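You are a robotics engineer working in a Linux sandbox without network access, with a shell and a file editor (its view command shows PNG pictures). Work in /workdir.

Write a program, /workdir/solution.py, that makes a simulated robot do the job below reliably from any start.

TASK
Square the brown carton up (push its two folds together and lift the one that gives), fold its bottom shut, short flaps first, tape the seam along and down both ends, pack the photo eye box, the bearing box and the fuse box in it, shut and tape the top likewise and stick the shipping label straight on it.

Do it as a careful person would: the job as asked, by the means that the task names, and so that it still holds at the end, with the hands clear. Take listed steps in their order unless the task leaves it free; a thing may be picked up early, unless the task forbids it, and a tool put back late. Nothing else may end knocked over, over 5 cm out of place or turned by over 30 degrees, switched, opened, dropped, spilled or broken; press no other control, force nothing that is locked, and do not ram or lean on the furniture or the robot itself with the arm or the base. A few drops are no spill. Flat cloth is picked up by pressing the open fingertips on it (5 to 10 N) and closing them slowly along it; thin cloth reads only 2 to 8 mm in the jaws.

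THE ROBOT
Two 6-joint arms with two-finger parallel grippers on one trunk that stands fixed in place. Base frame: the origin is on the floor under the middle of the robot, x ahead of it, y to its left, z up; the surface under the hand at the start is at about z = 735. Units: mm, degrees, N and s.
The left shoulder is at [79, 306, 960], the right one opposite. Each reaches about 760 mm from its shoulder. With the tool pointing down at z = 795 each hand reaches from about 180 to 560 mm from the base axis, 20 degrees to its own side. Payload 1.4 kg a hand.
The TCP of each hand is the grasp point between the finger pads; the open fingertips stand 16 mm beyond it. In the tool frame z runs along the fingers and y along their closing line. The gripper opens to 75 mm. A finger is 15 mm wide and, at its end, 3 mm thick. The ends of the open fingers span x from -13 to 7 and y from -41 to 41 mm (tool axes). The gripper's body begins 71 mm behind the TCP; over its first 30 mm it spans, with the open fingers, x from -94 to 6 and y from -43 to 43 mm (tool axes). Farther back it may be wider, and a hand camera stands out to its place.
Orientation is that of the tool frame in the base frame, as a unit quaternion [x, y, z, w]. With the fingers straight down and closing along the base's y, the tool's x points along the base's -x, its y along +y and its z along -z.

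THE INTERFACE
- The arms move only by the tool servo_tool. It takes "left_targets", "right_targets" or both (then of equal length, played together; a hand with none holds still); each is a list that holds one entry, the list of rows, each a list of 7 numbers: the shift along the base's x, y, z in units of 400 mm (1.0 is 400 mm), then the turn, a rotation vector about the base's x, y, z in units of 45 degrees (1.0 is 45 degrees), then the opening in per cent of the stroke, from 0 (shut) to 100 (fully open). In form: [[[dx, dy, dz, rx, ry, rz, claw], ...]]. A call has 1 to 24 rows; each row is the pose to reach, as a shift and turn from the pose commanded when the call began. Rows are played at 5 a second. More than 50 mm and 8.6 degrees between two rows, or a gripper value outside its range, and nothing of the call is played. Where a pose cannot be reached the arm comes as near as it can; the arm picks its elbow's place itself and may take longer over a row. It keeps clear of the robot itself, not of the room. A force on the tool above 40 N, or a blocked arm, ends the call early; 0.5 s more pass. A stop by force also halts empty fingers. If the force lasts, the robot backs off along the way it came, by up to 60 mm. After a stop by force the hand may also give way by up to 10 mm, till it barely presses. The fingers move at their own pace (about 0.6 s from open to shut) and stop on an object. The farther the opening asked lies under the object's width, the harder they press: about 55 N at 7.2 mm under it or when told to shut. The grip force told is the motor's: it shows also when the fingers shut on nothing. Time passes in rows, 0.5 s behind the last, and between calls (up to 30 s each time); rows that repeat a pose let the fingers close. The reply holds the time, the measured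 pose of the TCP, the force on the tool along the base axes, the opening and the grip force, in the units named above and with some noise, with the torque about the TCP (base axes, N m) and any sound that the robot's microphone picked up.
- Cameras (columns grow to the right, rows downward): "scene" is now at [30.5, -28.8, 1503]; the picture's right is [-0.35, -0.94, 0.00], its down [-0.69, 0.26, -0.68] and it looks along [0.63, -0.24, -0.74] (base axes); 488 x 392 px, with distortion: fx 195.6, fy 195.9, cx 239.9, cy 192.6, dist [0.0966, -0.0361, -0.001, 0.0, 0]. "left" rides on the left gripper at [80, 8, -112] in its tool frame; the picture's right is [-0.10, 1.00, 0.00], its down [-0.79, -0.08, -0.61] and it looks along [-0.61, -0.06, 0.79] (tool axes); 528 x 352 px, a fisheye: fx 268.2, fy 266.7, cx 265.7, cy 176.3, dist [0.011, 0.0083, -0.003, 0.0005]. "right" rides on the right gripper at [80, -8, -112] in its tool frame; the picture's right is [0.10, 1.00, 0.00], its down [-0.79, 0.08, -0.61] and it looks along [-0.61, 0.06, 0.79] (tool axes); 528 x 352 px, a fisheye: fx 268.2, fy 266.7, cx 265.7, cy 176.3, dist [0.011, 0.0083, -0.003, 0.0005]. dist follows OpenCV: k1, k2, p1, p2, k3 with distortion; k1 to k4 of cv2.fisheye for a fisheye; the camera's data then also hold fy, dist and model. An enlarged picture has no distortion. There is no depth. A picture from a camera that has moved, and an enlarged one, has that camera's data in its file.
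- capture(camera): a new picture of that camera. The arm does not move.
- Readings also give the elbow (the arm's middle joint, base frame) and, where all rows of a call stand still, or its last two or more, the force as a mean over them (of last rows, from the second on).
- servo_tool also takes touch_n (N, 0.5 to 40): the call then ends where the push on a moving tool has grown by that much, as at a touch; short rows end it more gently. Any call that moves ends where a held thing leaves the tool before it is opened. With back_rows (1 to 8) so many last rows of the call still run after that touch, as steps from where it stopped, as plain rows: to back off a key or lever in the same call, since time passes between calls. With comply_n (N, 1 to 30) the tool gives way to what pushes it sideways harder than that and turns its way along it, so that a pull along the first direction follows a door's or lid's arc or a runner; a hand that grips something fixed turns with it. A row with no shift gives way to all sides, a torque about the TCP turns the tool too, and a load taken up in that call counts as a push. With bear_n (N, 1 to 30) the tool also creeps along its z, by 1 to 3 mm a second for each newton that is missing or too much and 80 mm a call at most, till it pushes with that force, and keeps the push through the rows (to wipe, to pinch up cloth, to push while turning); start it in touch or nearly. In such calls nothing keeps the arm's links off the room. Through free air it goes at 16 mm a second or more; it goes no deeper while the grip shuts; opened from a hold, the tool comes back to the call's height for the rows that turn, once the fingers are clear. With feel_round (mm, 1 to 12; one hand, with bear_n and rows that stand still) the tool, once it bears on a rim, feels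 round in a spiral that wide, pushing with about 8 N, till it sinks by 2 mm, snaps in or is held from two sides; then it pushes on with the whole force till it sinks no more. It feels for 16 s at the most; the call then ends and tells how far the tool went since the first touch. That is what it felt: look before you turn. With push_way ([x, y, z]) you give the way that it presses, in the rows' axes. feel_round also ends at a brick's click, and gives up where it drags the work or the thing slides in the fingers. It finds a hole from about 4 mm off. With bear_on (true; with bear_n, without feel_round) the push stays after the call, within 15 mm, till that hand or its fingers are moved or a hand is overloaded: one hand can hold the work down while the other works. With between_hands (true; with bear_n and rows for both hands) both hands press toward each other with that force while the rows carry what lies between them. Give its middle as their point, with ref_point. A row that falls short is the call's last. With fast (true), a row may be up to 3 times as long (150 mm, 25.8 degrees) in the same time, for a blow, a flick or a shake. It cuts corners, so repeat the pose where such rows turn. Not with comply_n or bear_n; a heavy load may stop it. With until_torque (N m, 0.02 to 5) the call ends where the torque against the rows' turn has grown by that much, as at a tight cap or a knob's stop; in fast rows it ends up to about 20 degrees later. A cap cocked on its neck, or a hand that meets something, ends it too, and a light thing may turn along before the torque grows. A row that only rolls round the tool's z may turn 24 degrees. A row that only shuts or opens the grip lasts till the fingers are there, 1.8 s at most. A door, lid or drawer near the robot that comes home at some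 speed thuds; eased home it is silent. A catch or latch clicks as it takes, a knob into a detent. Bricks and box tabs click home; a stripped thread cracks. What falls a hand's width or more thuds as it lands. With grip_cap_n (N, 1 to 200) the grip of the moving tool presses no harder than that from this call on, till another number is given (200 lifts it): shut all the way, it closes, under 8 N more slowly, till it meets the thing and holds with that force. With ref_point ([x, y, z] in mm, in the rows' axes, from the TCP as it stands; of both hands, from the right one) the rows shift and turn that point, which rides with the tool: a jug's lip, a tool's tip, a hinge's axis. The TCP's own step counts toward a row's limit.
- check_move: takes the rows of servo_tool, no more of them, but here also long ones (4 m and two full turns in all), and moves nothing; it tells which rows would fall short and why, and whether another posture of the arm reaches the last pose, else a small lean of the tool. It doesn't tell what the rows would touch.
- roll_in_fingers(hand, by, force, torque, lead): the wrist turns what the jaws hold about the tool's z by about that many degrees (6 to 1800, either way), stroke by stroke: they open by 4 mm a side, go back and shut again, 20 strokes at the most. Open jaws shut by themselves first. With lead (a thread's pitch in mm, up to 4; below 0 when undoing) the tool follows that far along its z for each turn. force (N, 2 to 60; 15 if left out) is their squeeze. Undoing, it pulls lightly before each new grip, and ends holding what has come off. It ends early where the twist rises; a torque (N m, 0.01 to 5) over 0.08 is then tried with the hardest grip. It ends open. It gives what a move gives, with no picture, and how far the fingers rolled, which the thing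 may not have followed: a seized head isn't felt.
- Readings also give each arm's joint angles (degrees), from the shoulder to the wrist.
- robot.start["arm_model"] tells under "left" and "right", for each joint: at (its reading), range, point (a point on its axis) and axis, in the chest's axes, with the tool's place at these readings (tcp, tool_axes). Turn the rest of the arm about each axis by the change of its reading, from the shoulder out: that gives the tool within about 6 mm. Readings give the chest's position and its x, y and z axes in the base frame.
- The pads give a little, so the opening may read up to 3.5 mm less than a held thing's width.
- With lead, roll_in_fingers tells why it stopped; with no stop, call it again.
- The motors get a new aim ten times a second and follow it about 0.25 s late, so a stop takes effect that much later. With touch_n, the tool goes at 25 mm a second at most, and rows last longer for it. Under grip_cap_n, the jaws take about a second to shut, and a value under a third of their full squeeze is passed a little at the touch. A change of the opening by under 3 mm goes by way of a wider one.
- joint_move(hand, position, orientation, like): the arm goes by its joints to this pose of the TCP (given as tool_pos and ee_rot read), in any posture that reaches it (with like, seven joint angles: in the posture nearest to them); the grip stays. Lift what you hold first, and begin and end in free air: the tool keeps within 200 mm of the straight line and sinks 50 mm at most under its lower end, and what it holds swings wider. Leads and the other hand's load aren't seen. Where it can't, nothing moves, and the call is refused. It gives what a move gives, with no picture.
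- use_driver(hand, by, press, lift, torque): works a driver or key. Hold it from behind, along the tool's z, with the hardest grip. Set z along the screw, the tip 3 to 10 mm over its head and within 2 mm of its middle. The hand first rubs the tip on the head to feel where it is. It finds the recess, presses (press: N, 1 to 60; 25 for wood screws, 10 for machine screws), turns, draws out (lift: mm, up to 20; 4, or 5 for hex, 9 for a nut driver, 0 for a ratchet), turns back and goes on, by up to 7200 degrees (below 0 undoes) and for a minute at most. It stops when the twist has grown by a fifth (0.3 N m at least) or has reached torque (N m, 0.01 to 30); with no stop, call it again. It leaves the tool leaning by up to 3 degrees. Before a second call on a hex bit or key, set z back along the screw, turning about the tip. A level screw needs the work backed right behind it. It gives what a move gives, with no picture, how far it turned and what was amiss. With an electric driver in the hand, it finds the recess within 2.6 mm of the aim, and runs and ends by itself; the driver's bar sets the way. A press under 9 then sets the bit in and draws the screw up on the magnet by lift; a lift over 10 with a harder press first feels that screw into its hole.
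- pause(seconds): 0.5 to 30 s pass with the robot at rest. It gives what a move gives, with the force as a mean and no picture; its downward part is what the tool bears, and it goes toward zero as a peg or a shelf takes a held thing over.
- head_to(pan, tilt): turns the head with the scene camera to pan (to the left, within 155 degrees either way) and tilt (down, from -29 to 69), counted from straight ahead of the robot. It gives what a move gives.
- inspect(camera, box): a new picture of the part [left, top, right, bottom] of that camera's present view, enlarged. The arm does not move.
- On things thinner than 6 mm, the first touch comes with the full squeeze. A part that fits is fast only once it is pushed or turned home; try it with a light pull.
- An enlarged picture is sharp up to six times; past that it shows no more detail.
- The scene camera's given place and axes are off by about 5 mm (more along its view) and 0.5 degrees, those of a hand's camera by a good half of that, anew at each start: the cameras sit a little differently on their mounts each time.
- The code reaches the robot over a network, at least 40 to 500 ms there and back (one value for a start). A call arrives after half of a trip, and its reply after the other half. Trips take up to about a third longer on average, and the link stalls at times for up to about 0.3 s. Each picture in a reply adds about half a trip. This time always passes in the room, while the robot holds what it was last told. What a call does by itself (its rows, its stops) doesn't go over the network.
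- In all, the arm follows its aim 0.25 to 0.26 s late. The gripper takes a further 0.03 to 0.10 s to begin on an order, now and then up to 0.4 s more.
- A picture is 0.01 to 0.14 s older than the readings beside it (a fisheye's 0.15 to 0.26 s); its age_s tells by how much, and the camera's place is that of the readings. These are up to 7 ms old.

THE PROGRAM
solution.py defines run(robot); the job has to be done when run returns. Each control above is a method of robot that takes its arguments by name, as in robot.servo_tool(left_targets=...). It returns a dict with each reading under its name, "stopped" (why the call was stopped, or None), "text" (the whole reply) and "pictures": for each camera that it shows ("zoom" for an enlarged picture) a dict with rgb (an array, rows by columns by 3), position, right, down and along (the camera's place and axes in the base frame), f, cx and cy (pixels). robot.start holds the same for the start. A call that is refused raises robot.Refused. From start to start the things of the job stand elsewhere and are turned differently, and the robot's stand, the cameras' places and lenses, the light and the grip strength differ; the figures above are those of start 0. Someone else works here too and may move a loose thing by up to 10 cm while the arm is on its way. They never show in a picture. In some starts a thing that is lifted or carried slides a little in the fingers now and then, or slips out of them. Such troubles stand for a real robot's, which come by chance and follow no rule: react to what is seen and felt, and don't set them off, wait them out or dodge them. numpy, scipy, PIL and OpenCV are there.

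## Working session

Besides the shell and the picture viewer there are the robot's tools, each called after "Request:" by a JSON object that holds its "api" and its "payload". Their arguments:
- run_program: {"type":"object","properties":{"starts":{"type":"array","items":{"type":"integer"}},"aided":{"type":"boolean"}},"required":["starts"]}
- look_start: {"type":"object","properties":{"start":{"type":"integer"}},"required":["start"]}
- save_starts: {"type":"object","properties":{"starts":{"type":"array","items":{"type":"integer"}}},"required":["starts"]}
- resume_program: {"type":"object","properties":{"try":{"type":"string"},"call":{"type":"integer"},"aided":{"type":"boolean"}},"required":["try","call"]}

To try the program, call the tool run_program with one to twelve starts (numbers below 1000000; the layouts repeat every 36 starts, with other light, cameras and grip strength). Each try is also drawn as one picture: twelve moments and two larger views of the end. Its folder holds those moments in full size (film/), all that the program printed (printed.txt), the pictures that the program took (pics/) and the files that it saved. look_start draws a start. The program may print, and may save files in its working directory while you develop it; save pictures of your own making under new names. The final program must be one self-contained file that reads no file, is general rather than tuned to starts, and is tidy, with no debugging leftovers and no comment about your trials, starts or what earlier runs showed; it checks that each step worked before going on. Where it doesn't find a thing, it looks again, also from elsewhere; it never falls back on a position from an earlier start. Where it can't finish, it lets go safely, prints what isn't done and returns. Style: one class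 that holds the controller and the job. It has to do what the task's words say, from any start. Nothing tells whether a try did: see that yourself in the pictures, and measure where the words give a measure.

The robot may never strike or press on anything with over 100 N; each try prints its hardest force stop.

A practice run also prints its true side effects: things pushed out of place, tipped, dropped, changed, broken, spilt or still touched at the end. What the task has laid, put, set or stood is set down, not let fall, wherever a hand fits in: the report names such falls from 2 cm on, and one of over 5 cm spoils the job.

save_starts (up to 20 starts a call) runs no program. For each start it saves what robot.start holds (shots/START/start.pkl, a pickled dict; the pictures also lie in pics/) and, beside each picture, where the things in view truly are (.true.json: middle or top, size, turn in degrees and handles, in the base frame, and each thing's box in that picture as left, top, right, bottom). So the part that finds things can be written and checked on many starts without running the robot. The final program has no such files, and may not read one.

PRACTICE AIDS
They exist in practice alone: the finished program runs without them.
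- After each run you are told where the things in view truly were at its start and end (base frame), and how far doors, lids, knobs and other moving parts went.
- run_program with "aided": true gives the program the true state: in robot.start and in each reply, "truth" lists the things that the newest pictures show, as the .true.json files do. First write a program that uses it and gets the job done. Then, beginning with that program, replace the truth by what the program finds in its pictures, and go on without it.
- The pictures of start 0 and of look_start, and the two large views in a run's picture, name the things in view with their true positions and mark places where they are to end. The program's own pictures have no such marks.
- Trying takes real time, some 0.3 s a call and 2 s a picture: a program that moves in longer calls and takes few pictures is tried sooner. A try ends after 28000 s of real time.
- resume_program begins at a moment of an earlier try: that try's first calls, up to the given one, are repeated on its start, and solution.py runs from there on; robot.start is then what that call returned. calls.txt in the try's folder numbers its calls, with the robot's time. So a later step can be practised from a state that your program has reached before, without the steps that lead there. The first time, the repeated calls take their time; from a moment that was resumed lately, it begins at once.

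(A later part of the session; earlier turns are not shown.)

```bash
cd /workdir && cp -r src src_045 && cat src/g_job.py
```

```text
    # ------------------------------------------------------------ handling

    def retry(self, work, *arguments, tries=3):
        """Does a piece of work; if it fails, the hands let go and it begins again."""
        before = self.doubt
        try:
            for left in range(tries, 0, -1):
                try:
                    return work(*arguments)
                except (RuntimeError, self.robot.Refused):
                    self.doubt = 3.
                    self.let_go()
                    if left == 1:
                        raise
        finally:
            self.doubt = before

    def let_go(self):
        """Puts back what the hands hold, and takes them clear. A hand that can't move yet is tried again after the other."""
        carton, low = self.blocks(['carton']), [*SIDE]
        for hand in low * 2:
            if self.opening(hand) < 1.5:
                self.loads[hand] = EMPTY
            tip = self.tip(hand)
            over = [corners[7, 2] + 45 - tip[2, 3] for corners in carton if gap(origin(tip), corners) < 10]
            width = 0 if self.loads[hand].weight else min(75, self.opening(hand) + 12)
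            if hand in low:
                with suppress(RuntimeError, self.robot.Refused):
                    self.follow({hand: way(shift(z=np.array([0, max(60 * (tip[2, 3] < 1000), *over, 0)])) @ tip, width)})
                    low.remove(hand)
        for hand in sorted(SIDE, key=lambda hand: self.loads[hand].weight):
            with suppress(RuntimeError, self.robot.Refused):
                if self.loads[hand].weight:
                    self.set_down(hand, *self.returns[hand])
                self.stand_back(hands=[hand])
        self.cap = FIRM

    def grasp(self, hand, name, phases, load, width, cap):
        """Picks a thing up; width is what it measures between the fingers. Its home is kept till it is set down."""
        self.approach({hand: phases})
        offset = self.confirm(hand, name)
        _, down, shut, lift = (moved(offset, whole) for whole in phases)
        self.follow({hand: down})
        if length(self.miss(hand, down)) > 9:
            raise RuntimeError(f'the hand did not get round the {name}')
        self.cap = cap
        self.follow({hand: shut}, hold=5)
        if abs(self.opening(hand) - width) > 6:
            raise RuntimeError(f'the {name} is not in the fingers')
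        place = self.places.pop(name)
        home = self.homes.setdefault(name, place)
        back = on_table(*home) @ inverse(on_table(*place)) @ np.concatenate([lift.poses[::-1], shut.poses])
        self.loads[hand], self.returns[hand] = load, (name, leaving(back, down.widths[0]), home)
        self.follow({hand: lift})
        if abs(self.opening(hand) - width) > 6:
            raise RuntimeError(f'the {name} slipped')

    def set_down(self, hand, name, phases, place=None):
        """Sets down what the hand holds; place is where that then lies on the table. If it catches, it is tried to each side."""
        width, meant = self.opening(hand), phases
        self.approach({hand: [part(phases[0], slice(-2))]})
        offset = self.trim(hand, part(phases[0], [-3]), X + Y, 3)
        for aside in (0, 8, -8):
            phases = [moved(shift(*aside * meant[0].poses[-1, :2, 0]) @ offset, whole) for whole in meant]
            self.follow({hand: part(phases[0], slice(-3 if aside else -2, None))}, 10, 2)
            miss = origin(self.tip(hand)) - origin(meant[0].poses[-1])
            if miss[2] < 11:
                break
        if abs(self.opening(hand) - width) > 6:
            raise RuntimeError(f'the {name} slipped')
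        if miss[2] > 42 or length(miss[:2]) > 30:
            raise RuntimeError(f'the {name} does not go down')
        self.loads[hand] = EMPTY
        del self.homes[name]
        if place is not None:
            self.places[name] = place
        self.phase({hand: phases}, 1, hold=3)
        self.phase({hand: phases}, 2, 22, 0)
        self.cap = FIRM

    def clutter(self, name, frames):
        """The cost of a thing's lying at these frames, for what is near it and the table's edges."""
        balls, radius = floor_balls(bounds(self.shape_of(name)) * (1, 1.5 if name in BOXES else 1, 1))
        edge = np.minimum(frames[..., 0, 3] - self.near, self.left - frames[..., 1, 3]).min(-1) - 45
        return self.hindrance(carry(frames, balls), radius, np.inf) + dread(edge, 8)

    def shift_box(self, name, drawback):
        """Carries a box to the spot on the table with the least drawback; if no hand gets round it, it is only pushed free."""
        self.stand_back()
        for other in {name} | set(BOXES) & set(self.places):
            self.refind(other)
        box, options = self.boxes[name], []
        grips = box_grips(box)
        with self.reaching_for(name) as start:
            picks = [self.effort([(hand, picking(box, grip))], start) for hand, grip in grips]
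            for k in np.argsort(picks)[:4]:
                hand, grip = grips[k]

                def cost(spots):
                    return (self.effort([(hand, putting(box, grip))], spots) + self.clutter(name, on_table(*spots.T)[:, None])
                            + drawback(spots) + length(spots[:, :2] - HANDY) / 100)
                if picks[k] < 12:
                    spot, total = search(cost, (self.near + 110, 100, start[2]), (90, 130, 120), 120)
                    options.append((total + picks[k], k, spot, self.plan(hand, picking(box, grip), start),
                                    self.plan(hand, putting(box, grip), spot)))
        if not options:
            return self.push_box(name)
        _, k, spot, pick, put = options[self.choose([option[0] for option in options])]
        hand, grip = grips[k]
        self.grasp(hand, name, pick, box_load(box, grip), box.wide, GENTLE)
        self.set_down(hand, name, put, spot)

    def push_box(self, name):
        """Pushes a box to where a hand gets round it."""
        box, options = self.boxes[name], []
        with self.reaching_for(name) as start:
            for direction in range(0, 360, 90):
                spots = start + np.outer(range(30, 151, 20), (cos(start[2] + direction), sin(start[2] + direction), 0))
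                picks = [self.effort([(hand, picking(box, grip))], spots) for hand, grip in box_grips(box)]
                gains = (np.min(picks, 0).clip(0, 30) + length(spots - start) / 40 + length(spots[:, :2] - HANDY) / 40
                         + self.clutter(name, between(start, spots, (.4, .7, 1))))
                for hand in SIDE:
                    costs = gains + self.effort([(hand, pushing(box, direction))], start, spots)
                    options.append((costs.min(), hand, direction, spots[costs.argmin()]))
            _, hand, direction, spot = options[self.choose([option[0] for option in options])]
            phases = self.plan(hand, pushing(box, direction), start, spot)
        self.approach({hand: [urged(phases[0], 1)]}, 12)
        self.places[name] = spot

    def facing(self, yaw):
        """The carton's place, with that one of its two like directions that is nearer to yaw."""
        x, y, now = self.places['carton']
        self.places['carton'] = np.array([x, y, yaw + wrap(now - yaw, 180)])
        return self.places['carton']

    def slide(self, goal):
        """Slides the folded carton toward a place, with a fingertip of each hand on it."""
        start, hull = self.places['carton'], bounds(self.shape)
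        points = block(np.linspace(hull[0, 0] + 28, hull[7, 0] - 28, 5), np.linspace(hull[0, 1] + 28, hull[7, 1] - 28, 4), [0])
        actions, choices = [sliding(x, y) for x, y, _ in points], []
        apart = length(points[:, None] - points)
        lopsided = length((points[:, None] + points)[..., :2] / 2 - hull.mean(0)[:2])
        for share in np.array((1, .6, .3)) * min(1, 40 / (abs(goal[2] - start[2]) + .1)):
            stop = start + share * (goal - start)
            left, right = (np.array([self.rate(hand, action, start, stop).min() for action in actions]) for hand in SIDE)
            leftward = (lambda ys: ys[:, None] - ys)(carry(between(start, stop, [.5])[0], points)[:, 1])
            costs = left[:, None] + right + dread(apart - 60, 40) + dread(leftward - 110, 20) + lopsided / 12 + 12 * (1 - share)
            choices.append((costs.min(), share, stop, np.unravel_index(costs.argmin(), costs.shape)))
        _, _, stop, chosen = min(choices)
        self.approach({hand: [urged(*self.plan(hand, actions[k], start, stop), 2.3)] for hand, k in zip(SIDE, chosen)}, 14)
        self.places['carton'] = stop

    def drag(self, hand, name, phases, width, goal):
        """Pinches a part of a thing that is so wide, and takes the thing along to goal."""
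        plans = {hand: phases}
        self.approach(plans)
        self.cap = GENTLE
        self.phase(plans, 1, hold=5)
        if self.opening(hand) < 1 or abs(self.opening(hand) - width) > 6:
            raise RuntimeError(f'the {name} is not in the fingers')
        self.follow({hand: urged(phases[2], 1.5)}, 12, 2)
        self.places[name] = goal
        self.phase(plans, 3, hold=3)
        self.cap = FIRM
        self.phase(plans, 4, 25, 0)

    def haul(self, goal, by_flap):
        """Takes the standing carton toward a place: between both hands, or by a long flap if that is allowed and easier."""
        start, action = self.places['carton'], dragging(self.middle)
        stops = np.vstack([goal, *(start + share * (goal - start) + block((0, -30), (0, -45, 45), [0]) for share in (.75, .5, .3))])
        motions = [shoving(int(-start[2] // 90) + k, self.middle) for k in (0, 1)]
        costs = [self.effort(self.both(tipping, *motion), start, stops) + dread(48 - abs(stops[:, 2] - start[2]), 4) for motion in motions]
        costs += [self.effort([(hand, action)], start, stops) + 4 for hand in SIDE if by_flap]
        costs += self.crowding(bounds(self.shape), start, stops) + 16 * labour(goal - stops) / labour(goal - start)
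        means, k = divmod(self.choose(costs.ravel()), len(stops))
        if means < len(motions):
            self.squeeze(motions[means], stops[k], self.shape, friction=1)
        else:
            hand = [*SIDE][means - len(motions)]
            self.drag(hand, 'carton', self.plan(hand, action, start, stops[k]), BOARD, stops[k])

    def tow_gun(self, drawback):
        """Draws the tape gun to the spot with the least drawback, and looks where it has got to."""
        action = towing()
        with self.reaching_for('tape gun') as start:
            def cost(spots):
                return (self.effort([('right', action)], start, spots) + drawback(spots)
                        + self.clutter('tape gun', between(start, spots, (.5, 1))))
            spot = search(cost, start, (60, 60, 14))[0]
            phases = self.plan('right', action, start, spot)
        self.approach({'right': [part(phases[0], [0])]})
        self.confirm('right', 'tape gun')
        self.gun_home = start if self.gun_home is None else self.gun_home
        self.drag('right', 'tape gun', phases, HANDLE, spot)
        self.stand_back(PARKED, ['right'])
        self.refind('tape gun')

    def squeeze(self, motion, goal, shape, friction=0):
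        """Both hands squeeze the carton, carry out a motion that leaves it at goal in this shape, and let go."""
        plans = {hand: self.plan(hand, action, self.places['carton'], goal) for hand, action in self.both(tipping, *motion)}
        self.approach(plans)
        self.phase(plans, 1, 8, 2)
        if self.span() < 2 * motion[1] - 25:
            raise RuntimeError('the carton is not between the hands')
        self.follow({hand: urged(phases[2], friction) for hand, phases in plans.items()}, 15)
        self.places['carton'], self.shape = goal, shape
        self.phase(plans, 3, 12, 0)

    def passages(self, goals, boxes):
        """The first stops of the carton's two ways to these places, straight and by the near edge, and the ways' costs."""
        start, hull = self.places['carton'], bounds(self.shape)
        corners = np.where((goals[:, :1] > start[0]) == (1, 0, 0), start, goals)
        roundabout = self.crowding(hull, start, corners, boxes) + self.crowding(hull, corners, goals, boxes)
        return np.array([goals, corners]), np.array([self.crowding(hull, start, goals, boxes), roundabout])

    def bring(self, works, yaw, wishes=lambda places: 0, by_flap=True):
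        """Moves the carton, and boxes that are in the way, till works cost little; it is to point about at yaw."""
        def cost(places, boxes=3):
            return (self.effort(works, places, boxes=boxes) + wishes(places) + self.passages(places, boxes)[1].min(0)
                    + dread(50 - abs(places[:, 2] - yaw), 3))
        seeds = block(range(320, 501, 45), range(-240, 61, 60), (yaw - 13, yaw + 5))
        goal = np.array([*self.places['carton'][:2], yaw])
        for content in range(2, 12):
            start = self.places['carton']
            goal, least = search(cost, np.vstack([goal, start, seeds]), np.array((40, 45, 13)), 60, 5)
            if cost(start[None])[0] < least + content:
                goal = start
            total, blame = cost(goal[None], np.inf)[0], {}
            for name in set(BOXES) & set(self.places):
                place = self.places.pop(name)
                blame[name], self.places[name] = total - cost(goal[None], np.inf)[0], place
            stops, costs = self.passages(goal[None], 3)
            stop = stops[costs.argmin(), 0]
            if max([0, *blame.values()]) > 4 + content:
                with suppress(RuntimeError, self.robot.Refused):
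                    self.retry(self.shift_box, max(blame, key=blame.get), self.intrusion(works, stop, goal), tries=2)
            elif goal is start:
                return
            elif self.corner < 10:
                self.slide(stop)
            else:
                self.haul(stop, by_flap)
            self.measure()

    def intrusion(self, works, stop, goal):
        """The drawback of a box at any spots, for the carton's way by stop to goal and for the hands at their works there."""
        floor, radius = floor_balls(bounds(self.shape))
        frames = between([self.places['carton'], stop], [stop, goal], (.5, .75, 1))
        balls = [(middle, radius) for middle in carry(frames, floor).reshape(-1, 3)]
        for hand, action, *load in works:
            whole = chain(action[self.rate(hand, action, goal, None, *load, boxes=0).argmin()][1])
            for middles in hand_balls(on_table(*goal) @ whole.poses, whole.widths, np.vstack([FINGER_BALLS, HAND_BALLS])):
                balls += zip(middles, np.r_[FINGER_BALLS[:, 3], HAND_BALLS[:, 3]])
        low = np.array([(*middle[:2], radius) for middle, radius in balls if middle[2] - radius < TABLE + 60])
        return lambda spots: dread((length(spots[:, None, :2] - low[:, :2]) - low[:, 2]).min(1) - 55, 20)

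    def tip_over(self, motion, earlier, later, next_works):
        """Gives the carton a quarter turn, from one shape into another and to where the next works cost little."""
        if self.measure(earlier, later):
            return
        start, works, hull = self.places['carton'], self.both(tipping, *motion), bounds(earlier + later)
        goal = search(lambda places: self.effort(works, start, places) + self.effort(next_works, places, boxes=3)
                      + self.crowding(hull, start, places), start, (35, 45, 8))[0]
        self.squeeze(motion, goal, later)
        if self.measure(later, earlier):
            raise RuntimeError('the carton did not turn over')

    # ------------------------------------------------------------ the steps

    def both(self, action, *arguments):
        return [(hand, action(hand, *arguments)) for hand in SIDE]

    def span(self):
        return length(origin(self.tip('left')) - origin(self.tip('right')))

    def clear_table(self):
        """Takes the boxes to the left, where the standing carton will not shut them in."""
        for name in [*BOXES] * 2:
            if name not in self.places or self.places[name][1] < 0:
                self.shift_box(name, lambda spots: dread(spots[:, 1] - 20, 35))

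    def square_up(self):
        """Opens the carton and holds it beyond square, for so long that it springs back to square."""
        for height in (8.5, 10, 7, 9.3, 7.8, 11, 8.5):
            self.measure_corner()
            if 88.5 < self.corner < 98:
                return
            if self.corner < 10:
                self.shape = lying_shape(FLAT)
                self.bring(self.both(squaring, 'right', FLAT) + self.both(tipping, *STAND_UP), -90)
            pusher = 'right' if self.corner < 90 else 'left'
            corner = min(self.corner, 180 - self.corner)
            plans = {hand: self.plan(hand, action) for hand, action in self.both(squaring, pusher, corner, height)}
            self.approach(plans)
            if corner > 10:
                self.follow({hand: chain(phases[2:5]) for hand, phases in plans.items()}, 20, 0)
            elif not self.break_open(plans):
                continue
            self.shape = lying_shape(80)
            self.phase(plans, 5, 12, 2)
            self.phase(plans, 6, 25, 0)
            self.phase({pusher: plans[pusher]}, 7, 10)
            self.reading = self.robot.pause(seconds=WALL_HOLD if pusher == 'right' else .5)
            self.phase({pusher: plans[pusher]}, 8, 18, 0)
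        raise RuntimeError('the carton does not stay square')

    def break_open(self, plans):
        """Pushes the folds of the folded carton together and lifts one. If it does not give, the hands leave it."""
        self.phase(plans, 1, 4, 3)
        for hand in SIDE:
            if abs(self.tip(hand)[2, 3] - TABLE) < 6:
                self.touches[hand].append(self.bent_joints(hand))
                self.fit_arm(hand)
        self.follow({'left': plans['left'][2], 'right': part(plans['right'][0], [-1])}, 6)
        rise = self.trim('right', plans['right'][2], Z, .9)
        self.follow({'left': part(plans['left'][3], [0]), 'right': moved(rise, part(plans['right'][3], [0]))}, 10, 2)
        flat = self.span()
        if flat > CARTON_LENGTH + CARTON_WIDTH - 12:
            self.follow({'left': plans['left'][3], 'right': moved(rise, plans['right'][3])}, 10, 2)
            self.phase(plans, 4, 6, 3)
            if 8 < flat - self.span() < 40:
                return True
            self.follow({hand: part(chain(phases[:5]), [14, 12, 10, 8, 6]) for hand, phases in plans.items()}, 15)
        self.follow({hand: part(chain(phases[:5]), [4, 3, 1, 0]) for hand, phases in plans.items()}, 15)
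        return False

    def stand_up(self):
        self.tip_over(STAND_UP, lying_shape(self.corner), standing(UPSIDE_DOWN), self.both(creasing, UPSIDE_DOWN))

    def lay_on_end(self):
        self.facing(0)
        self.tip_over(LAY_ON_END, standing(UPSIDE_DOWN, SHUT, (SHUT, SHUT)), ON_END, self.both(tipping, *SET_UPRIGHT))

    def set_upright(self):
        self.tip_over(SET_UPRIGHT, ON_END, standing(UPRIGHT), [])
        self.middle = UPRIGHT

    def fold_short_flaps(self):
        self.measure()
        works = self.both(creasing, self.middle)
        self.facing(-90)
        self.bring(works, -90)
        plans = {hand: self.plan(hand, action) for hand, action in works}
        self.approach(plans)
        self.phase(plans, 1, 15)
        self.reading = self.robot.pause(seconds=FLAP_HOLD)
        self.phase(plans, 2, 20, 0)
        if self.measure(standing(self.middle, SHUT), standing(self.middle)):
            raise RuntimeError('the short flaps stay up')

    def choose_gun_grip(self):
        """The hand's pose on the gun, the phases of taking it, and their cost."""
        action = arming()
        with self.reaching_for('tape gun') as place:
            costs = self.rate('right', action, place)
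        best = self.choose(costs)
        return gun_grip(*GUN_GRIPS[best][1][:2]), [moved(on_table(*place), whole) for whole in action[best][1]], costs.min()

    def fetch_gun(self):
        """Looks for the tape gun, and draws it nearer if the hand cannot take it well where it lies."""
        self.stand_back(PARKED, ['right'])
        self.refind('tape gun')
        for content in (6, 12, 20):
            start = self.places['tape gun']
            if self.choose_gun_grip()[2] < content:
                return
            self.tow_gun(lambda spots: self.effort([('right', arming())], spots) * 2 + labour(spots - start) / 2)
        raise RuntimeError('the tape gun is out of reach')

    def return_gun(self):
        for _ in range(4):
            if self.gun_home is None:
                return
            self.stand_back(PARKED, ['right'])
            self.refind('tape gun')
            if labour(self.places['tape gun'] - self.gun_home) < .5:
                return
            self.tow_gun(lambda spots: 25 * labour(spots - self.gun_home))
        raise RuntimeError('the tape gun is not back in its place')

    def tape_shut(self):
        """Folds the long flaps, holds them with the left hand and tapes them with the right."""
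        self.facing(0)
        states = [*itertools.product((0, SPRUNG), repeat=2), (SHUT, SHUT)] if self.doubt else [(0, 0)]
        rests = states[self.measure(*(standing(self.middle, SHUT, state) for state in states))]
        self.fetch_gun()
        grip, low = self.choose_gun_grip()[0], 40 if self.doubt else 42
        seam, side = holding(self.middle)
        folds = [(hand, folding(hand, self.middle, rest)) for hand, rest in zip(SIDE, rests)]
        works = folds + [('left', seam), ('left', side), ('right', taping(self.middle, grip, low), gun_load(grip))]
        works += self.both(tipping, *LAY_ON_END) * (self.middle == UPSIDE_DOWN)
        self.bring(works, 10, by_flap=not any(rests))
        seam, side = self.plan('left', seam), self.plan('left', side)
        self.fold_long_flaps({hand: self.plan(hand, action) for hand, action in folds}, seam[0])
        grip, pick, _ = self.choose_gun_grip()
        self.grasp('right', 'tape gun', pick, gun_load(grip), HANDLE, FIRM)
        self.roll_tape(self.plan('right', taping(self.middle, grip, low), load=self.loads['right']), seam, side)
        self.stand_back(hands=['left'])
        self.set_down('right', *self.returns['right'])
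        self.measure()
        if self.tape_cover() < .8:
            raise RuntimeError('the seam is not taped')

    def fold_long_flaps(self, plans, hold):
        """Both hands fold a flap; then the left one goes on to hold both down."""
        self.approach(plans)
        self.phase(plans, 1, 9, 2)
        if max(length(self.miss(hand, plans[hand][1])) for hand in SIDE) > 18:
            raise RuntimeError('the long flaps do not shut')
        self.shape = standing(self.middle, SHUT, (SHUT, SHUT))
        self.reading = self.robot.pause(seconds=8.)
        self.follow({'left': chain([plans['left'][2], hold])}, 15, 2)
        if abs(self.miss('left', hold)[2] - 3) > 8:
            raise RuntimeError('the long flaps do not lie flat')
        self.phase({'right': plans['right']}, 2, 22, 0)

    def roll_tape(self, tape, seam, side):
        """Runs the gun over the carton; the left hand gives way once the tape holds the flaps."""
        _, far_wall, far_edge, first_part, second_part, near_edge, near_wall, cut, away = tape
        self.approach({'right': tape})
        for harder in (1, 1.3, 1.6):
            offset = self.trim('right', part(tape[0], [-1]), 1, 6)
            if self.roll(moved(offset, far_wall._replace(forces=harder * far_wall.forces)), seam[0])[-1:] == ['rip']:
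                break
            self.roll(part(far_wall, [-1])._replace(forces=0 * Z[None]), seam[0])
        else:
            raise RuntimeError('the tape does not stick')
        heard = self.roll(far_edge, seam[0])
        if self.miss('right', far_edge) @ (X - Z) > 9:
            first_part = moved(self.trim('right', part(far_edge, [-1]), 1, 8), first_part)
        heard += self.roll(first_part, seam[0])
        if 'rip' not in heard or 'snap' in heard or length(self.miss('right', first_part)) > 28:
            self.roll(part(tape[0], [0]), seam[0])
            raise RuntimeError('the tape does not run')
        self.follow({'left': chain([seam[1], side[0]])}, 15)
        heard = self.roll(second_part, side[0]) + self.roll(near_edge, side[0])
        whole = 'rip' in heard and 'snap' not in heard
        heard += self.roll(near_wall, side[0])
        whole = whole and (self.doubt or 'snap' not in heard)
        for k in range(len(cut.poses)):
            if heard[-1:] != ['snap']:
                heard += self.roll(part(cut, [k]), side[0])
        self.follow({'right': away, 'left': side[1]}, 20)
        if not whole:
            raise RuntimeError('the tape broke off')

    def roll(self, tape, hold):
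        """The gun follows a way while the left hand holds the carton against it. Gives the sounds of the tape."""
        if length(self.miss('left', hold)) > 32:
            raise RuntimeError('the left hand has slipped off the carton')
        self.heard = ''
        forces = hold.forces[-1] - .8 * tape.forces * (1, 1, 0)
        self.follow({'right': tape, 'left': way(hold.poses[-1], hold.widths[-1], forces)}, 11)
        return re.findall('rip|snap', self.heard)
```

```bash
cd /workdir && cat src/e_arms.py; cat lg.sh; cat harness.py
```

```text
# ---------------------------------------------------------------- the job

PARKED = {'left': np.array([75., -10, 100, 75, 0, 0]), 'right': np.array([-85., -10, 100, 75, 0, 0])}
READY = {'left': np.array([35., 0, 100, 60, 0, 0]), 'right': np.array([-42., 0, 100, 60, 0, 0])}
LOOKING = {'left': np.array([-5., 0, 100, 60, 0, 0]), 'right': np.array([-18., 0, 100, 60, 0, 0])}
OTHER = {'left': 'right', 'right': 'left'}
GENTLE, FIRM = 25., 200.                             # caps on the grip force
WALL_HOLD, FLAP_HOLD = 17., 7.                       # how long card is held bent to take its set
YAWS = {'carton': range(0, 360, 6), 'tape gun': range(0, 360, 6), 'label': range(-60, 61, 6), 'leaflet': range(-40, 41, 4)}
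OVERHANG = 50.                                       # by how much the carton may stand out over the table's near edge
HANDY = np.array([380., 150])                        # where a box is easily reached and out of the way
CLOSE_UP = {'carton': 580, 'tape gun': 460, 'leaflet': 600}


class Packer:
    """Steers the arms, keeps track of the things on the table and does the job."""

    def __init__(self, robot):
        self.robot, self.reading, self.heard = robot, robot.start, ''
        self.command = {hand: np.r_[self.read_joints(hand), 75] for hand in SIDE}    # joints and opening
        self.errors = {hand: np.zeros(15) for hand in SIDE}     # of the joints, the arm's place and its camera
        self.mounts = {hand: inverse(self.read_pose(hand)) @ view_of(robot.start['pictures'][hand])['pose'] for hand in SIDE}
        self.sightings, self.touches = ({hand: [] for hand in SIDE} for _ in range(2))
        self.loads, self.returns, self.homes, self.cap = dict.fromkeys(SIDE, EMPTY), {}, {}, FIRM
        self.adrift = set()                         # hands whose aim is not known
        self.boxes, self.gun_home = dict(BOXES), None
        self.scene, self.sight, self.scene_error, self.near, self.left = None, None, np.eye(4), 150., 600.
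        self.places, self.shape, self.corner, self.middle = {}, lying_shape(FLAT), FLAT, UPSIDE_DOWN
        self.random, self.doubt = np.random.default_rng(0), 0.

    # ------------------------------------------------------------ moving

    def read_pose(self, hand):
        pose = shift(*self.reading[hand + '_tool_pos'])
        pose[:3, :3] = Rotation.from_quat(self.reading[hand + '_ee_rot']).as_matrix()
        return pose @ shift(z=TIP)

    def read_joints(self, hand):
        return solve_arm(hand, self.read_pose(hand))[0]

    def bent_joints(self, hand):
        """The readings with what the present push bends beyond them."""
        joints = self.read_joints(hand)
        return joints - (self.command[hand][:6] - joints) * STIFFNESS * FLEX

    def tip(self, hand):
        return true_pose(hand, self.bent_joints(hand), self.errors[hand])

    def opening(self, hand):
        return self.reading[hand + '_gripper_width']

    def posture(self, hand, poses):
        """The true joints for these poses, the frames of the arm, and the margin of its reach."""
        stand = shift(*self.errors[hand][6:9])
        joints, room = solve_arm(hand, inverse(stand) @ poses)
        return joints, [stand @ frame for frame in arm_frames(hand, joints)], room

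    def orders(self, hand, joints, frames, forces, load):
        """The joints to command so that the soft arm stands at these, bears its load and exerts these forces.

        Also gives the lag that this would take; beyond MOST_LAG the forces are cut down.
        """
        axes, sweeps = levers(frames)
        moments = np.cross(direct(frames[6], load.point), forces) + np.cross(direct(frames[6], load.centre), load.weight * Z)
        torques = (sweeps * (forces + load.weight * Z)[..., None, :] + axes * moments[..., None, :]).sum(-1) / 1000
        give = torques * (1 / STIFFNESS + FLEX)
        lag = length((np.radians(give)[..., None] * sweeps).sum(-2))
        return joints - self.errors[hand][:6] - sag(frames) + give * (MOST_LAG / np.maximum(lag, MOST_LAG))[..., None], lag

    def route_of(self, hand, whole):
        """The commands for a way."""
        joints = self.orders(hand, *self.posture(hand, whole.poses)[:2], whole.forces, self.loads[hand])[0]
        return np.column_stack([np.clip(joints, JOINT_LOW + .5, JOINT_HIGH - .5), whole.widths])

    def drive(self, routes, step=36, hold=0):
        """Takes the arms through lists of commands together, by rows of up to step mm."""
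        def tools(hand, commands):
            return arm_frames(hand, commands[:, :6])[-1] @ shift(z=-TIP)
        count, cuts, rows = max(map(len, routes.values())) + hold, 1, {}
        routes = {hand: np.vstack([self.command[hand], route, *[route[-1]] * (count - len(route))]) for hand, route in routes.items()}
        for hand, route in routes.items():
            poses = tools(hand, route)
            steps = np.array([six_of(pose) for pose in inverse(poses[:-1]) @ poses[1:]])
            cuts = np.maximum(cuts, np.ceil(np.max([length(steps[:, :3]) / step, length(steps[:, 3:]) / 7,
                                                    abs(np.diff(route[:, :6], axis=0)).max(1) / 7], 0)).astype(int))
        for hand, route in routes.items():
            rows[hand] = np.vstack([np.linspace([*a[:6], b[6]], b, n + 1)[1:] for a, b, n in zip(route, route[1:], cuts)])
        for first in range(0, cuts.sum(), 24):
            targets = {}
            for hand in rows:
                start, *poses = tools(hand, np.vstack([self.command[hand], rows[hand][first:first + 24]]))
                targets[hand + '_targets'] = [[
                    [*((origin(pose) - origin(start)) / 400).tolist(), *(six_of(pose @ inverse(start))[3:] / 45).tolist(), float(row[6]) / .75]
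                    for pose, row in zip(poses, rows[hand][first:])]]
            self.reading = self.robot.servo_tool(**targets, grip_cap_n=self.cap)
            self.heard += str(self.reading.get('heard', ''))
            stop = self.reading['stopped'] or ''
            shorts = re.findall(r'(left|right) hand out of reach\D*(\d+).*?short by ([\d.]+)', self.reading['text'])
            done = first + min(map(int, [24, *re.findall(r'row (\d+)', stop), *(row for _, row, _ in shorts)]))
            self.command.update({hand: rows[hand][:done][-1] for hand in rows})
            if stop or shorts:
                rest = {hand: np.vstack([self.command[hand], *rows.get(hand, [])[done:]]) for hand in (SIDE if stop else rows)}
                for hand in SIDE if stop else [hand for hand, _, _ in shorts]:
                    self.command[hand] = np.r_[self.read_joints(hand), self.command[hand][6]]
                    self.adrift.add(hand)
                self.anchor(SIDE)
                if stop and ('left the tool' not in stop or any(self.loads[hand].weight for hand in SIDE)):
                    raise RuntimeError(stop)
                if any(float(far) > 12 for _, _, far in shorts):
                    raise RuntimeError('a pose was out of reach')
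                if stop or done < cuts.sum():
                    self.drive({hand: route[0 if stop else 1:] for hand, route in rest.items()}, step)
                return

    def anchor(self, hands):
        """After a stop or a shortfall the robot has changed its aim; this gives it a known one where the arms stand."""
        for hand in sorted(self.adrift & set(hands)):
            joints = self.read_joints(hand)
            tool = arm_frames(hand, joints)[6] @ shift(z=-TIP)
            with suppress(self.robot.Refused):
                self.reading = self.robot.joint_move(hand=hand, position=origin(tool).tolist(),
                                                     orientation=Rotation.from_matrix(tool[:3, :3]).as_quat().tolist())
                self.command[hand] = np.r_[joints, self.command[hand][6]]
                self.adrift.remove(hand)

    def follow(self, ways, step=14, hold=1):
        self.drive({hand: self.route_of(hand, whole) for hand, whole in ways.items()}, step, hold)

    def phase(self, plans, k, step=14, hold=1):
        """Follows one phase of the hands' plans."""
        self.follow({hand: phases[k] for hand, phases in plans.items()}, step, hold)

    def miss(self, hand, whole):
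        """How far the hand, or the point that its load presses with, is from the end of a way."""
        point = self.loads[hand].point[None]
        return (carry(self.tip(hand), point) - carry(whole.poses[-1], point))[0]

    def trim(self, hand, whole, axes, within):
        """The joints stick: repeats a way till it ends where it should along these axes. Gives the shift that this took."""
        offset = 0 * Z
        for gain in (.9, .8, .7, .6, .5, .4):
            self.follow({hand: moved(shift(*offset), whole)}, 6)
            miss = self.miss(hand, whole) * axes
            if length(miss) < within:
                break
            offset = np.clip(offset - gain * miss, -8 * within, 8 * within)
        return shift(*offset)

    def arm_blocks(self, hand, joints):
        """Blocks round an arm whose joints truly stand so."""
        frames = arm_frames(hand, joints)
        parts = [carry(frames[6], corners) for corners in HAND_BLOCKS]
        parts += [carry(frames[1], UPPER_ARM_BLOCK), carry(frames[2], block((0, FOREARM + 35), (-40, 40), (0, ELBOW_RISE + 40)))]
        return [corners + self.errors[hand][6:9] for corners in parts]

    def table(self):
        return block((self.near, 1200), (-1200, 900), (TABLE - 60, TABLE))

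    def shape_of(self, name):
        return box_shape(self.boxes[name]) if name in BOXES else SHAPES.get(name, self.shape)

    def blocks(self, names):
        return [carry(on_table(*self.places[name]), corners) for name in names if name in self.places
                for corners in HULLS.get(name) or [bounds(self.shape_of(name))]]

    @staticmethod
    def arm_balls(frames, widths, balls):
        """The middles and radii of balls round the hand, and of five more round the arm."""
        arm = np.stack([origin(frame) for frame in (frames[4], frames[3], frames[2] @ shift(130, 0, ELBOW_RISE), frames[2],
                                                    frames[1] @ shift(z=170))], -2)
        return np.concatenate([hand_balls(frames[6], widths, balls), arm], -2), np.r_[balls[:, 3], 40, 42, 40, 55, 50]

    @staticmethod
    def body_margin(frames, middles, radii):
        """How far the balls of a hand and its wrist stay from its own upper arm and from the trunk."""
        middles, radii = middles[..., :-3, :], radii[:-3]
        gaps = [gap(carry(inverse(frames[1]), middles), UPPER_ARM_BLOCK), *(gap(middles, corners) for corners in TRUNK)]
        return (np.min(gaps, 0) - radii).min(-1)

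    def travel(self, goals):
        """Takes hands to these commands round all that is in the way."""
        routes = {}
        self.anchor(goals)
        for hand, goal in goals.items():
            start, other = self.command[hand], OTHER[hand]
            balls = np.vstack([FINGER_BALLS, HAND_BALLS, self.loads[hand].balls])
            others = [self.command[other], *routes.get(other, [])[::-4]]
            blocks = [self.table(), *self.blocks(self.places), *(b for q in others for b in self.arm_blocks(other, q[:6] + self.errors[other][:6]))]

            def joints(bends, count):
                t = np.linspace(0, 1, count + 1)[:, None]
                bends = bends[..., None, :]
                bowed = start[:6] + t * (goal - start)[:6] + sin(180 * t) * bends[..., :6] + sin(360 * t) * bends[..., 6:]
                return np.clip(bowed, JOINT_LOW + .5, JOINT_HIGH - .5)

            def cost(bends):
                path = joints(bends, 18)
                frames = [shift(*self.errors[hand][6:9]) @ frame for frame in arm_frames(hand, path + self.errors[hand][:6])]
                middles, radii = self.arm_balls(frames, np.full(path.shape[:-1], max(start[6], goal[6])), balls)
                margin = np.min([self.body_margin(frames, middles, radii),
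                                 *((gap(middles, corners) - radii).min(-1) for corners in blocks)], 0)
                singular = dread(path[..., 2] - 26, 7) + dread(84 - abs(path[..., 4]), 5)
                return (dread(margin, 12) + singular).mean(-1) * 4 + length(np.diff(path, axis=-2)).sum(-1) / 25
            bends = search(cost, np.zeros(12), np.repeat((22, 8), 6), 40, 5)[0]
            count = 1 + int(abs(np.diff(joints(bends, 18), axis=0)).max(1).sum() / 5)
            routes[hand] = np.column_stack([joints(bends, count)[1:], np.full(count, goal[6])])
        self.drive(routes)

    def approach(self, plans, step=22):
        """Brings hands to the beginning of their plans, and through the first phase."""
        self.travel({hand: self.route_of(hand, part(phases[0], [0]))[0] for hand, phases in plans.items()})
        self.phase(plans, 0, step)

    def stand_back(self, postures=READY, hands=SIDE):
        goals = {hand: np.r_[postures[hand], self.command[hand][6]] for hand in hands}
        goals = {hand: goal for hand, goal in goals.items() if abs(goal - self.command[hand]).max() > 3}
        if goals:
            self.travel(goals)

    # ------------------------------------------------------------ planning

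    def hindrance(self, middles, radii, boxes):
        """The cost of balls coming near the things beside the carton; boxes is the most that a box can cost."""
        total = 0
        for name in set(self.places) - {'carton'}:
            margin = np.min([(gap(middles, corners) - radii).min((-1, -2)) for corners in self.blocks([name])], 0)
            total = total + np.minimum(dread(margin - 1.5 * self.doubt, 7), boxes if name in BOXES else np.inf)
        return total

    @contextmanager
    def reaching_for(self, name):
        """While the way to a thing is planned, it is not in the way itself, but the carton is. Gives its place."""
        place, self.places['still carton'] = self.places.pop(name), self.places['carton']
        try:
            yield place
        finally:
            self.places[name] = place
            del self.places['still carton']

    def rate(self, hand, action, starts, goals=None, load=EMPTY, boxes=np.inf, blocks=()):
        """The cost of each option of an action, for each of these places or of these moves of its frame."""
        ways = Way(*map(np.stack, zip(*(chain(phases) for _, phases in action))))
        if np.ndim(goals) + np.ndim(starts) > 2:
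            ways = part(ways, (slice(None), [*range(0, len(ways.widths[0]) - 1, 2), -1]))
        stands = between(starts, starts if goals is None else goals, ways.shares[0])[..., None, :, :, :]
        poses = stands @ ways.poses
        room = solve_arm(hand, shift(*-self.errors[hand][6:9]) @ poses)[1].min(-1)
        costs = np.array([cost for cost, _ in action]) + dread(room, 2.5)
        hopeful = costs < np.minimum(costs.min(-1, keepdims=True) + 25, 60)
        joints, frames, room = self.posture(hand, poses[hopeful])
        orders, lag = self.orders(hand, joints, frames, direct(stands, ways.forces)[hopeful], load)
        room = np.minimum(orders - JOINT_LOW, JOINT_HIGH - orders).min((-1, -2))
        widths = np.broadcast_to(ways.widths, poses.shape[:-2])[hopeful]
        middles, radii = self.arm_balls(frames, widths, np.vstack([FINGER_BALLS, load.balls, HAND_BALLS]))
        own = slice(len(FINGER_BALLS) + len(load.balls), None)
        extra = dread(room, 2) / 2 + np.maximum(lag.max(-1) - MOST_LAG, 0) / 6 + self.hindrance(middles, radii, boxes)
        extra += dread((gap(middles[..., own, :], self.table()) - radii[own]).min((-1, -2)), 3)
        extra += dread(self.body_margin(frames, middles, radii).min(-1), 8)
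        if len(blocks):
            extra += dread(np.min([(gap(middles, corners) - radii).min((-1, -2)) for corners in blocks], 0), 14)
        costs[hopeful] += extra
        costs[~hopeful] += 60
        return costs

    def effort(self, works, starts, goals=None, boxes=np.inf):
        """The cost of works, each a hand, an action and perhaps a load, when they are done in the best way."""
        return sum(self.rate(hand, action, starts, goals, *load, boxes=boxes).min(-1) for hand, action, *load in works)

    def choose(self, costs):
        """The index of the least cost; after a failure, others that are nearly as low get their chance."""
        return np.argmin(costs + self.doubt * self.random.random(len(costs)))

    def plan(self, hand, action, start=None, goal=None, load=EMPTY, blocks=()):
        """The phases of an action's best option, in the base frame; at the carton if no place is given."""
        start = self.places['carton'] if start is None else start
        costs = self.rate(hand, action, start, goal, load, blocks=blocks)
        if costs.min() > 75:
            raise RuntimeError(f'the {hand} hand has no way there')
        return [moved(between(start, start if goal is None else goal, whole.shares), whole)
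                for whole in action[self.choose(costs)][1]]

    def crowding(self, hull, start, goals, boxes=np.inf):
        """The cost of the carton's going to these places: for the way, what is near it and the table's edges."""
        balls, radius = floor_balls(hull)
        corners = carry(on_table(*goals.T), hull)
        edge = np.minimum(corners[..., 0].min(-1) - self.near + OVERHANG, self.left - corners[..., 1].max(-1))
        moves = labour(goals - start)
        near = self.hindrance(carry(between(start, goals, (.25, .5, .75, 1)), balls), radius, boxes)
        return near + dread(edge, 8) + moves + 3 * (moves > 0)

#!/bin/bash
# lg.sh try from to [width]: compact log
awk -v a=${2:-0} -v b=${3:-99999} '$1+0>=a && $1+0<=b' runs/$1/log.txt | grep -v -E 'match_carton|fit_arm' | sed -E 's/ (bearing|fuse bo|photo e|shippin)\[[^ ]+ [^ ]+ [^ ]+//g; s/ F\[-?0\. +-?0\. +-?0\.\]//g; s/\.( |\])/\1/g; s/ +/ /g; s/\[ /[/g; s/follow: //; s/ \(the readings.*//; s/ [a-z]{3}=-?[01]\b//g' | cut -c1-${4:-170}


# ======== development harness
import pickle, time, traceback
np.set_printoptions(precision=1, suppress=True, linewidth=200)
class Counting:
    def __init__(s, robot, n): s.robot = robot; s.n = n; s.start = robot.start; s.Refused = robot.Refused; s.truth = {}; s.now = []; s.t = 0
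    def __getattr__(s, k):
        f = getattr(s.robot, k)
        def g(**a):
            s.n += 1
            try: r = f(**a)
            except s.Refused as e: LOG(f'REFUSED {k} {e}'); raise
            s.t = r.get('time_s', s.t)
            js = lambda: ' '.join(str([round(v) for v in r.get(h + '_joint angles', [])]) for h in SIDE)
            if r.get('stopped'): LOG(f'STOP {k} {r["stopped"][:90]} {js()}')
            if r.get('heard'): LOG(f'heard {r["heard"]}')
            if 'out of reach' in r.get('text', ''): LOG('REACH ' + r['text'][r['text'].index('out of reach') - 11:][:260].replace('\n', ' ') + js())
            if k in ('inspect', 'capture'): s.now = r.get('truth') or []; s.truth.update({t['name']: t for t in s.now})
            return r
        return g
def LOG(t):
    with open('log.txt', 'a') as f: f.write(f'{C.n:4d} {C.t:4.0f} {time.process_time():4.0f} {t}\n')
def traced(name, after=None, before=None):
    f = getattr(Packer, name)
    def g(s, *a, **k):
        if before: LOG(f'{name} {before(s, *a, **k)}')
        r = f(s, *a, **k)
        if after:
            t = after(s, r, *a, **k)
            if t: LOG(f'{name}: {t}')
        return r
    setattr(Packer, name, g)
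def angles():
    o = [''.join(w[0] for w in t['name'].split()[2:]).replace('bw', 'Bw') + f"={t['now']:.0f}" for t in C.now if 'now' in t]
    o += [f"{t['name'][:7]}{[round(v) for v in t['centre']]}y{t['yaw']:.0f}t{t['tilt']}" for t in C.now if t['name'] in ('brown carton', 'shipping label', *BOXES)]
    return ' '.join(sorted(o))
TRUE = {'carton': 'brown carton', 'label': 'shipping label', 'tape gun': 'red tape gun', 'leaflet': 'carton leaflet'}
def versus(s, n):
    t = C.truth.get(TRUE.get(n, n)); return f"{n} {s.places.get(n)} true {t and (t['centre'], t['yaw'], t['tilt'])}"
traced('survey', lambda s, r: f'edges {s.near} {s.left}\n' + '\n'.join('      ' + versus(s, n) for n in s.places))
traced('fit_arm', lambda s, r, h: f'{h} {len(s.sightings[h])} {s.errors[h]}')
traced('measure', lambda s, r, *a: f"{r} {s.places['carton']} {angles()}")
_match = Packer.match
def match(*a):
    r = _match(*a); LOG(f'match_carton {r[0]} {r[1]:.2f}'); return r
Packer.match = staticmethod(match)
for _n in ('tape_cover', 'label_on_top', 'seen_inside'): traced(_n, lambda s, r, *a: f'{r}')
traced('push_box', lambda s, r, n: f'{n} {s.places[n]}')
traced('measure_corner', lambda s, r: f"{s.corner:.1f} {s.places['carton']} {angles()}")
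traced('refind', lambda s, r, n: versus(s, n) + ' ON SIDE' * (s.boxes.get(n) != BOXES.get(n)))
traced('confirm', lambda s, r, h, n: f'{2 * six_of(inverse(on_table(*s.places[n])) @ r @ on_table(*s.places[n]))[[0, 1, 5]]}')
traced('follow', lambda s, r, ways, *a, **k: ' | '.join(f"{h[0]} {origin(w.poses[-1]).round()} e{(origin(s.tip(h)) - origin(w.poses[-1])).round()} F{w.forces[-1].round()} w{s.opening(h):.0f}" for h, w in ways.items()))
for _n in ('slide', 'haul'): traced(_n, before=lambda s, g, *a: f"{s.places['carton']} -> {g}")
traced('drag', before=lambda s, h, n, p, w, g: f"{h} {n} {s.places[n]} -> {g}")
traced('squeeze', before=lambda s, m, g, *a, **k: f"half {m[1]:.0f} {s.places['carton']} -> {g}")
traced('shift_box', lambda s, r, n, d: f'{n} {s.places[n]}')
def rolled(s, r, tape, hold):
    F = inverse(on_table(*s.places['carton'])); p = s.loads['right'].point; now = carry(F @ s.tip('right'), p[None])[0]; aim_ = carry(F @ tape.poses[-1], p[None])[0]
    s.zoom((*s.places['carton'][:2], 880), 560)
    return f"roller {aim_.round()} e{(now - aim_).round()} turn {six_of(F @ s.tip('right') @ inverse(tape.poses[-1]) @ inverse(F))[3:].round()} {angles()}"
traced('roll', rolled)
traced('trim', lambda s, r, h, w, *a: f'{origin(r)} left {s.miss(h, w)}')
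def in_hand(s, *a):
    s.reading = s.robot.pause(seconds=.5); view = s.hand_view('right'); load = s.loads['right']; grip = s.grip_
    gun = s.tip('right') @ inverse(grip)
    six, share, _ = fit(lambda six: [(view, placed(gun @ nudge(six), GUN))], np.zeros(6), (5, 1.5, 5, 2, 4, 1), (20, 12, 8, 4, 2, 2))
    pickle.dump((dict(view, tints={}), gun), open(f'gun_{C.n}.pkl', 'wb'))
    t = [t for t in C.now if t['name'] == 'red tape gun']
    return f"in hand {six} {share:.2f} est {origin(gun)} true {t and (t[0]['centre'], t[0]['tilt'])} q {s.read_joints('right')} lag {s.command['right'][:6] - s.read_joints('right')}"
_choose = Packer.choose_gun_grip
def choose(s):
    r = _choose(s); s.grip_ = r[0]; LOG(f'gun grip {origin(r[0])} tilt {bearing(-r[0][2, 2], r[0][0, 2]):.0f} cost {r[2]:.1f}'); return r
Packer.choose_gun_grip = choose
traced('roll_tape', in_hand, in_hand)
traced('break_open', lambda s, r, p: f"{r} span {length(origin(s.tip('left')) - origin(s.tip('right'))):.1f}")
traced('let_go', before=lambda s: traceback.format_exc(limit=-1).strip().split('\n')[-1])
_plan = Packer.plan
def plan(s, hand, action, start=None, goal=None, load=EMPTY, blocks=()):
    c = s.rate(hand, action, s.places['carton'] if start is None else start, goal, load, blocks=blocks)
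    if c.min() > 8: LOG(f'plan {hand} cost {c.min():.1f} option {c.argmin()}')
    return _plan(s, hand, action, start, goal, load, blocks)
Packer.plan = plan
def run(robot):
    global C
    C = Counting(robot, RESUME[1] if RESUME else 0); first = 0
    if RESUME:
        job = Packer.__new__(Packer); first, state = pickle.load(open(f'/workdir/runs/{RESUME[0]}/state_{RESUME[1]}.pkl', 'rb')); job.__dict__.update({'gun_home': None, **state}, robot=C, loads=dict.fromkeys(SIDE, EMPTY), returns={}, adrift=set()); job.boxes = {n: Box(*state.get('boxes', BOXES)[n]) for n in BOXES}; first -= 10 <= first < 15 and RESUME[0] < '043'
    else: job = Packer(C)
    todo = job.steps()
    def wrapped(k, name, step):
        def g():
            state = {a: v for a, v in job.__dict__.items() if a not in ('robot', 'steps', 'loads', 'returns')}
            state['sight'] = None; state['boxes'] = {n: tuple(b) for n, b in job.boxes.items()}
            if state['scene']: state['scene'] = {a: v for a, v in state['scene'].items() if a not in ('rgb', 'chroma', 'tints')}
            state['reading'] = {a: v for a, v in state['reading'].items() if a != 'pictures'}
            pickle.dump((k, state), open(f'state_{C.n}.pkl', 'wb')); LOG(f'==== {k} {name}'); step()
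        return g
    job.steps = lambda: [(n, wrapped(k, n, f)) for k, (n, f) in enumerate(todo)][first:UPTO]
    try: job.run()
    except Exception: LOG(traceback.format_exc()); print(traceback.format_exc()[-600:])
    try:
        job.zoom((*job.places['carton'][:2], 800), 450); C.capture(camera='scene')
        LOG('final ' + angles() + str([(t['centre'], t['yaw']) for t in C.now if t['name'] in ('red tape gun', 'label feeder')]))
        if C.now: job.stand_back(PARKED); C.head_to(pan=150., tilt=0.)
    except Exception: pass
    LOG('end')
```

```bash
cd /workdir && for s in 11 27 19 26; do echo "=== $s"; grep -n -E '====|let_go|STOP|REFUSED|REACH|plan ' runs/045_start$s/log.txt | cut -d: -f2- | cut -c1-150 | tail -32; done
```

```text
=== 11
  12    6    3 ==== 1 locate the hands
  72  125    7 ==== 2 make room
  92  171    8 ==== 3 square the carton up
 105  203   15 STOP servo_tool stopped in row 8 (left hand): the held thing left the tool; the commanded pose is now the  [45, 45, 0, 77, 61, 121, 100
 107  205   15 let_go RuntimeError: stopped in row 8 (left hand): the held thing left the tool; the commanded pose is now the measured one
 178  400   39 ==== 4 stand it bottom up
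 189  438   43 ==== 5 fold the short flaps of the bottom
 198  466   45 ==== 6 fold the long flaps and tape the seam of the bottom
 273  664   58 let_go RuntimeError: the tape broke off
 289  708   58 ==== 6 fold the long flaps and tape the seam of the bottom
 317  804   67 plan right cost 11.2 option 0
 337  840   67 let_go RuntimeError: the tape does not stick
 349  877   68 ==== 6 fold the long flaps and tape the seam of the bottom
 375  962   76 plan right cost 19.6 option 0
 414 1045   77 ==== 7 lay it on end
 425 1081   80 ==== 8 set it upright
 436 1116   81 ==== 9 pack the photo eye box
 466 1190   98 ==== 10 pack the bearing box
 476 1211   99 let_go RuntimeError: the bearing box is not in the fingers
 480 1220   99 ==== 10 pack the bearing box
 502 1259  100 ==== 11 pack the fuse box
 513 1282  101 STOP servo_tool stopped in row 8 (left hand): the held thing left the tool; the commanded pose is now the  [9, 62, 0, 46, 50, 75, -42] 
 515 1284  101 let_go RuntimeError: stopped in row 8 (left hand): the held thing left the tool; the commanded pose is now the measured one
 520 1297  101 ==== 11 pack the fuse box
 540 1334  102 let_go RuntimeError: the fuse box is not in the fingers
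 544 1345  102 ==== 11 pack the fuse box
 557 1369  103 let_go RuntimeError: the fuse box is not in the fingers
 562 1387  103 ==== 11 pack the fuse box
 577 1419  104 REACH  left hand out of reach, approached as far as the arm can: row 10 (row 10: the arm would meet the other arm; short by 26.0 mm and
 578 1419  104 REFUSED joint_move it found no way there; nothing moved
 578 1419  104 let_go RuntimeError: a pose was out of reach
 585 1440  104 STOP servo_tool stopped in row 2 (left hand): the force on the tool passed its limit at 40 N (the readings [12, 77, 0, 27, 73, 106, 117
=== 27
   0    0    0 ==== 0 find the things
  12    5    2 ==== 1 locate the hands
  70  114    7 ==== 2 make room
  94  163    9 plan right cost 9.8 option 5
 108  194    9 ==== 3 square the carton up
 144  308   40 plan left cost 15.3 option 23
 144  308   40 plan right cost 14.9 option 15
 149  330   41 STOP servo_tool stopped in row 6 (left hand): the force on the tool passed its limit at 40 N (the readings [44, 46, 0, 128, -44, 78, 82
 151  332   41 let_go RuntimeError: stopped in row 6 (left hand): the force on the tool passed its limit at 40 N (the readings are from after the stop
 156  346   41 ==== 3 square the carton up
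 157  346   49 plan left cost 17.8 option 23
 157  346   49 plan right cost 15.9 option 23
 174  421   50 ==== 4 stand it bottom up
 185  456   53 ==== 5 fold the short flaps of the bottom
 204  517   57 let_go RuntimeError: the short flaps stay up
 208  524   57 ==== 5 fold the short flaps of the bottom
 217  554   59 let_go RuntimeError: the short flaps stay up
 221  562   59 ==== 5 fold the short flaps of the bottom
 231  594   61 ==== 6 fold the long flaps and tape the seam of the bottom
 257  672   72 let_go RuntimeError: the long flaps do not shut
 262  691   72 ==== 6 fold the long flaps and tape the seam of the bottom
 279  745   80 let_go RuntimeError: the long flaps do not shut
 284  764   80 ==== 6 fold the long flaps and tape the seam of the bottom
 301  813   88 let_go RuntimeError: the long flaps do not shut
 306  830   88 ==== 6 fold the long flaps and tape the seam of the bottom
 323  880   96 let_go RuntimeError: the long flaps do not shut
=== 19
   0    0    0 ==== 0 find the things
  12    6    2 ==== 1 locate the hands
  71  119    7 ==== 2 make room
  71  119    7 ==== 3 square the carton up
 104  244   41 plan left cost 11.4 option 9
 121  313   43 ==== 4 stand it bottom up
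 132  348   45 ==== 5 fold the short flaps of the bottom
 140  377   47 ==== 6 fold the long flaps and tape the seam of the bottom
 176  490   60 let_go RuntimeError: the tape gun slipped
 177  491   60 STOP servo_tool stopped in row 1 (right hand): the held thing left the tool; the commanded pose is now the [51, 32, 0, 74, 41, 92, 5] [
 184  508   60 ==== 6 fold the long flaps and tape the seam of the bottom
 207  566   65 plan right cost 13.8 option 0
 222  593   65 let_go RuntimeError: the tape does not run
 234  625   65 ==== 6 fold the long flaps and tape the seam of the bottom
 252  678   70 plan right cost 11.2 option 0
 269  710   70 STOP servo_tool stopped in row 9 (right hand): the held thing left the tool; the commanded pose is now the [53, 38, 0, 67, 44, 97, 15] 
 271  712   70 let_go RuntimeError: stopped in row 9 (right hand): the held thing left the tool; the commanded pose is now the measured one
 277  728   71 ==== 6 fold the long flaps and tape the seam of the bottom
 301  750   73 let_go RuntimeError: not found: tape gun
=== 26
 152  337   53 plan right cost 11.1 option 13
 157  359   54 STOP servo_tool stopped in row 7 (left hand): the force on the tool passed its limit at 40 N (the readings [39, 49, 0, 121, -33, 74, 71
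 159  361   54 let_go RuntimeError: stopped in row 7 (left hand): the force on the tool passed its limit at 40 N (the readings are from after the stop
 164  376   54 ==== 3 square the carton up
 165  376   61 plan left cost 14.0 option 23
 165  376   61 plan right cost 11.5 option 13
 170  398   61 STOP servo_tool stopped in row 6 (left hand): the force on the tool passed its limit at 40 N (the readings [40, 49, 0, 121, -35, 73, 71
 172  400   61 let_go RuntimeError: stopped in row 6 (left hand): the force on the tool passed its limit at 40 N (the readings are from after the stop
 177  415   61 ==== 3 square the carton up
 178  415   68 plan left cost 14.0 option 23
 178  415   68 plan right cost 11.5 option 13
 183  437   68 STOP servo_tool stopped in row 6 (left hand): the force on the tool passed its limit at 40 N (the readings [40, 49, 0, 121, -35, 73, 71
 185  439   68 let_go RuntimeError: stopped in row 6 (left hand): the force on the tool passed its limit at 40 N (the readings are from after the stop
 190  453   68 ==== 3 square the carton up
 191  453   75 plan left cost 14.0 option 23
 191  453   75 plan right cost 11.5 option 13
 208  526   76 ==== 4 stand it bottom up
 209  526   78 plan left cost 16.0 option 3
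 209  526   78 plan right cost 18.8 option 27
 219  560   79 let_go RuntimeError: the carton did not turn over
 223  568   79 ==== 4 stand it bottom up
 224  568   81 plan left cost 48.8 option 23
 224  568   81 plan right cost 40.5 option 17
 227  579   81 STOP servo_tool stopped in row 8 (left hand): the force on the tool passed its limit at 40 N (the readings [32, 49, 0, 123, -67, 62, 89
 229  581   81 let_go RuntimeError: stopped in row 8 (left hand): the force on the tool passed its limit at 40 N (the readings are from after the stop
 233  596   81 ==== 4 stand it bottom up
 234  596   83 plan left cost 48.9 option 23
 234  596   83 plan right cost 40.4 option 17
 244  627   84 let_go RuntimeError: the carton did not turn over
 248  635   84 ==== 4 stand it bottom up
 249  635   85 plan right cost 168.0 option 20
 249  635   85 let_go RuntimeError: the right hand has no way there
```

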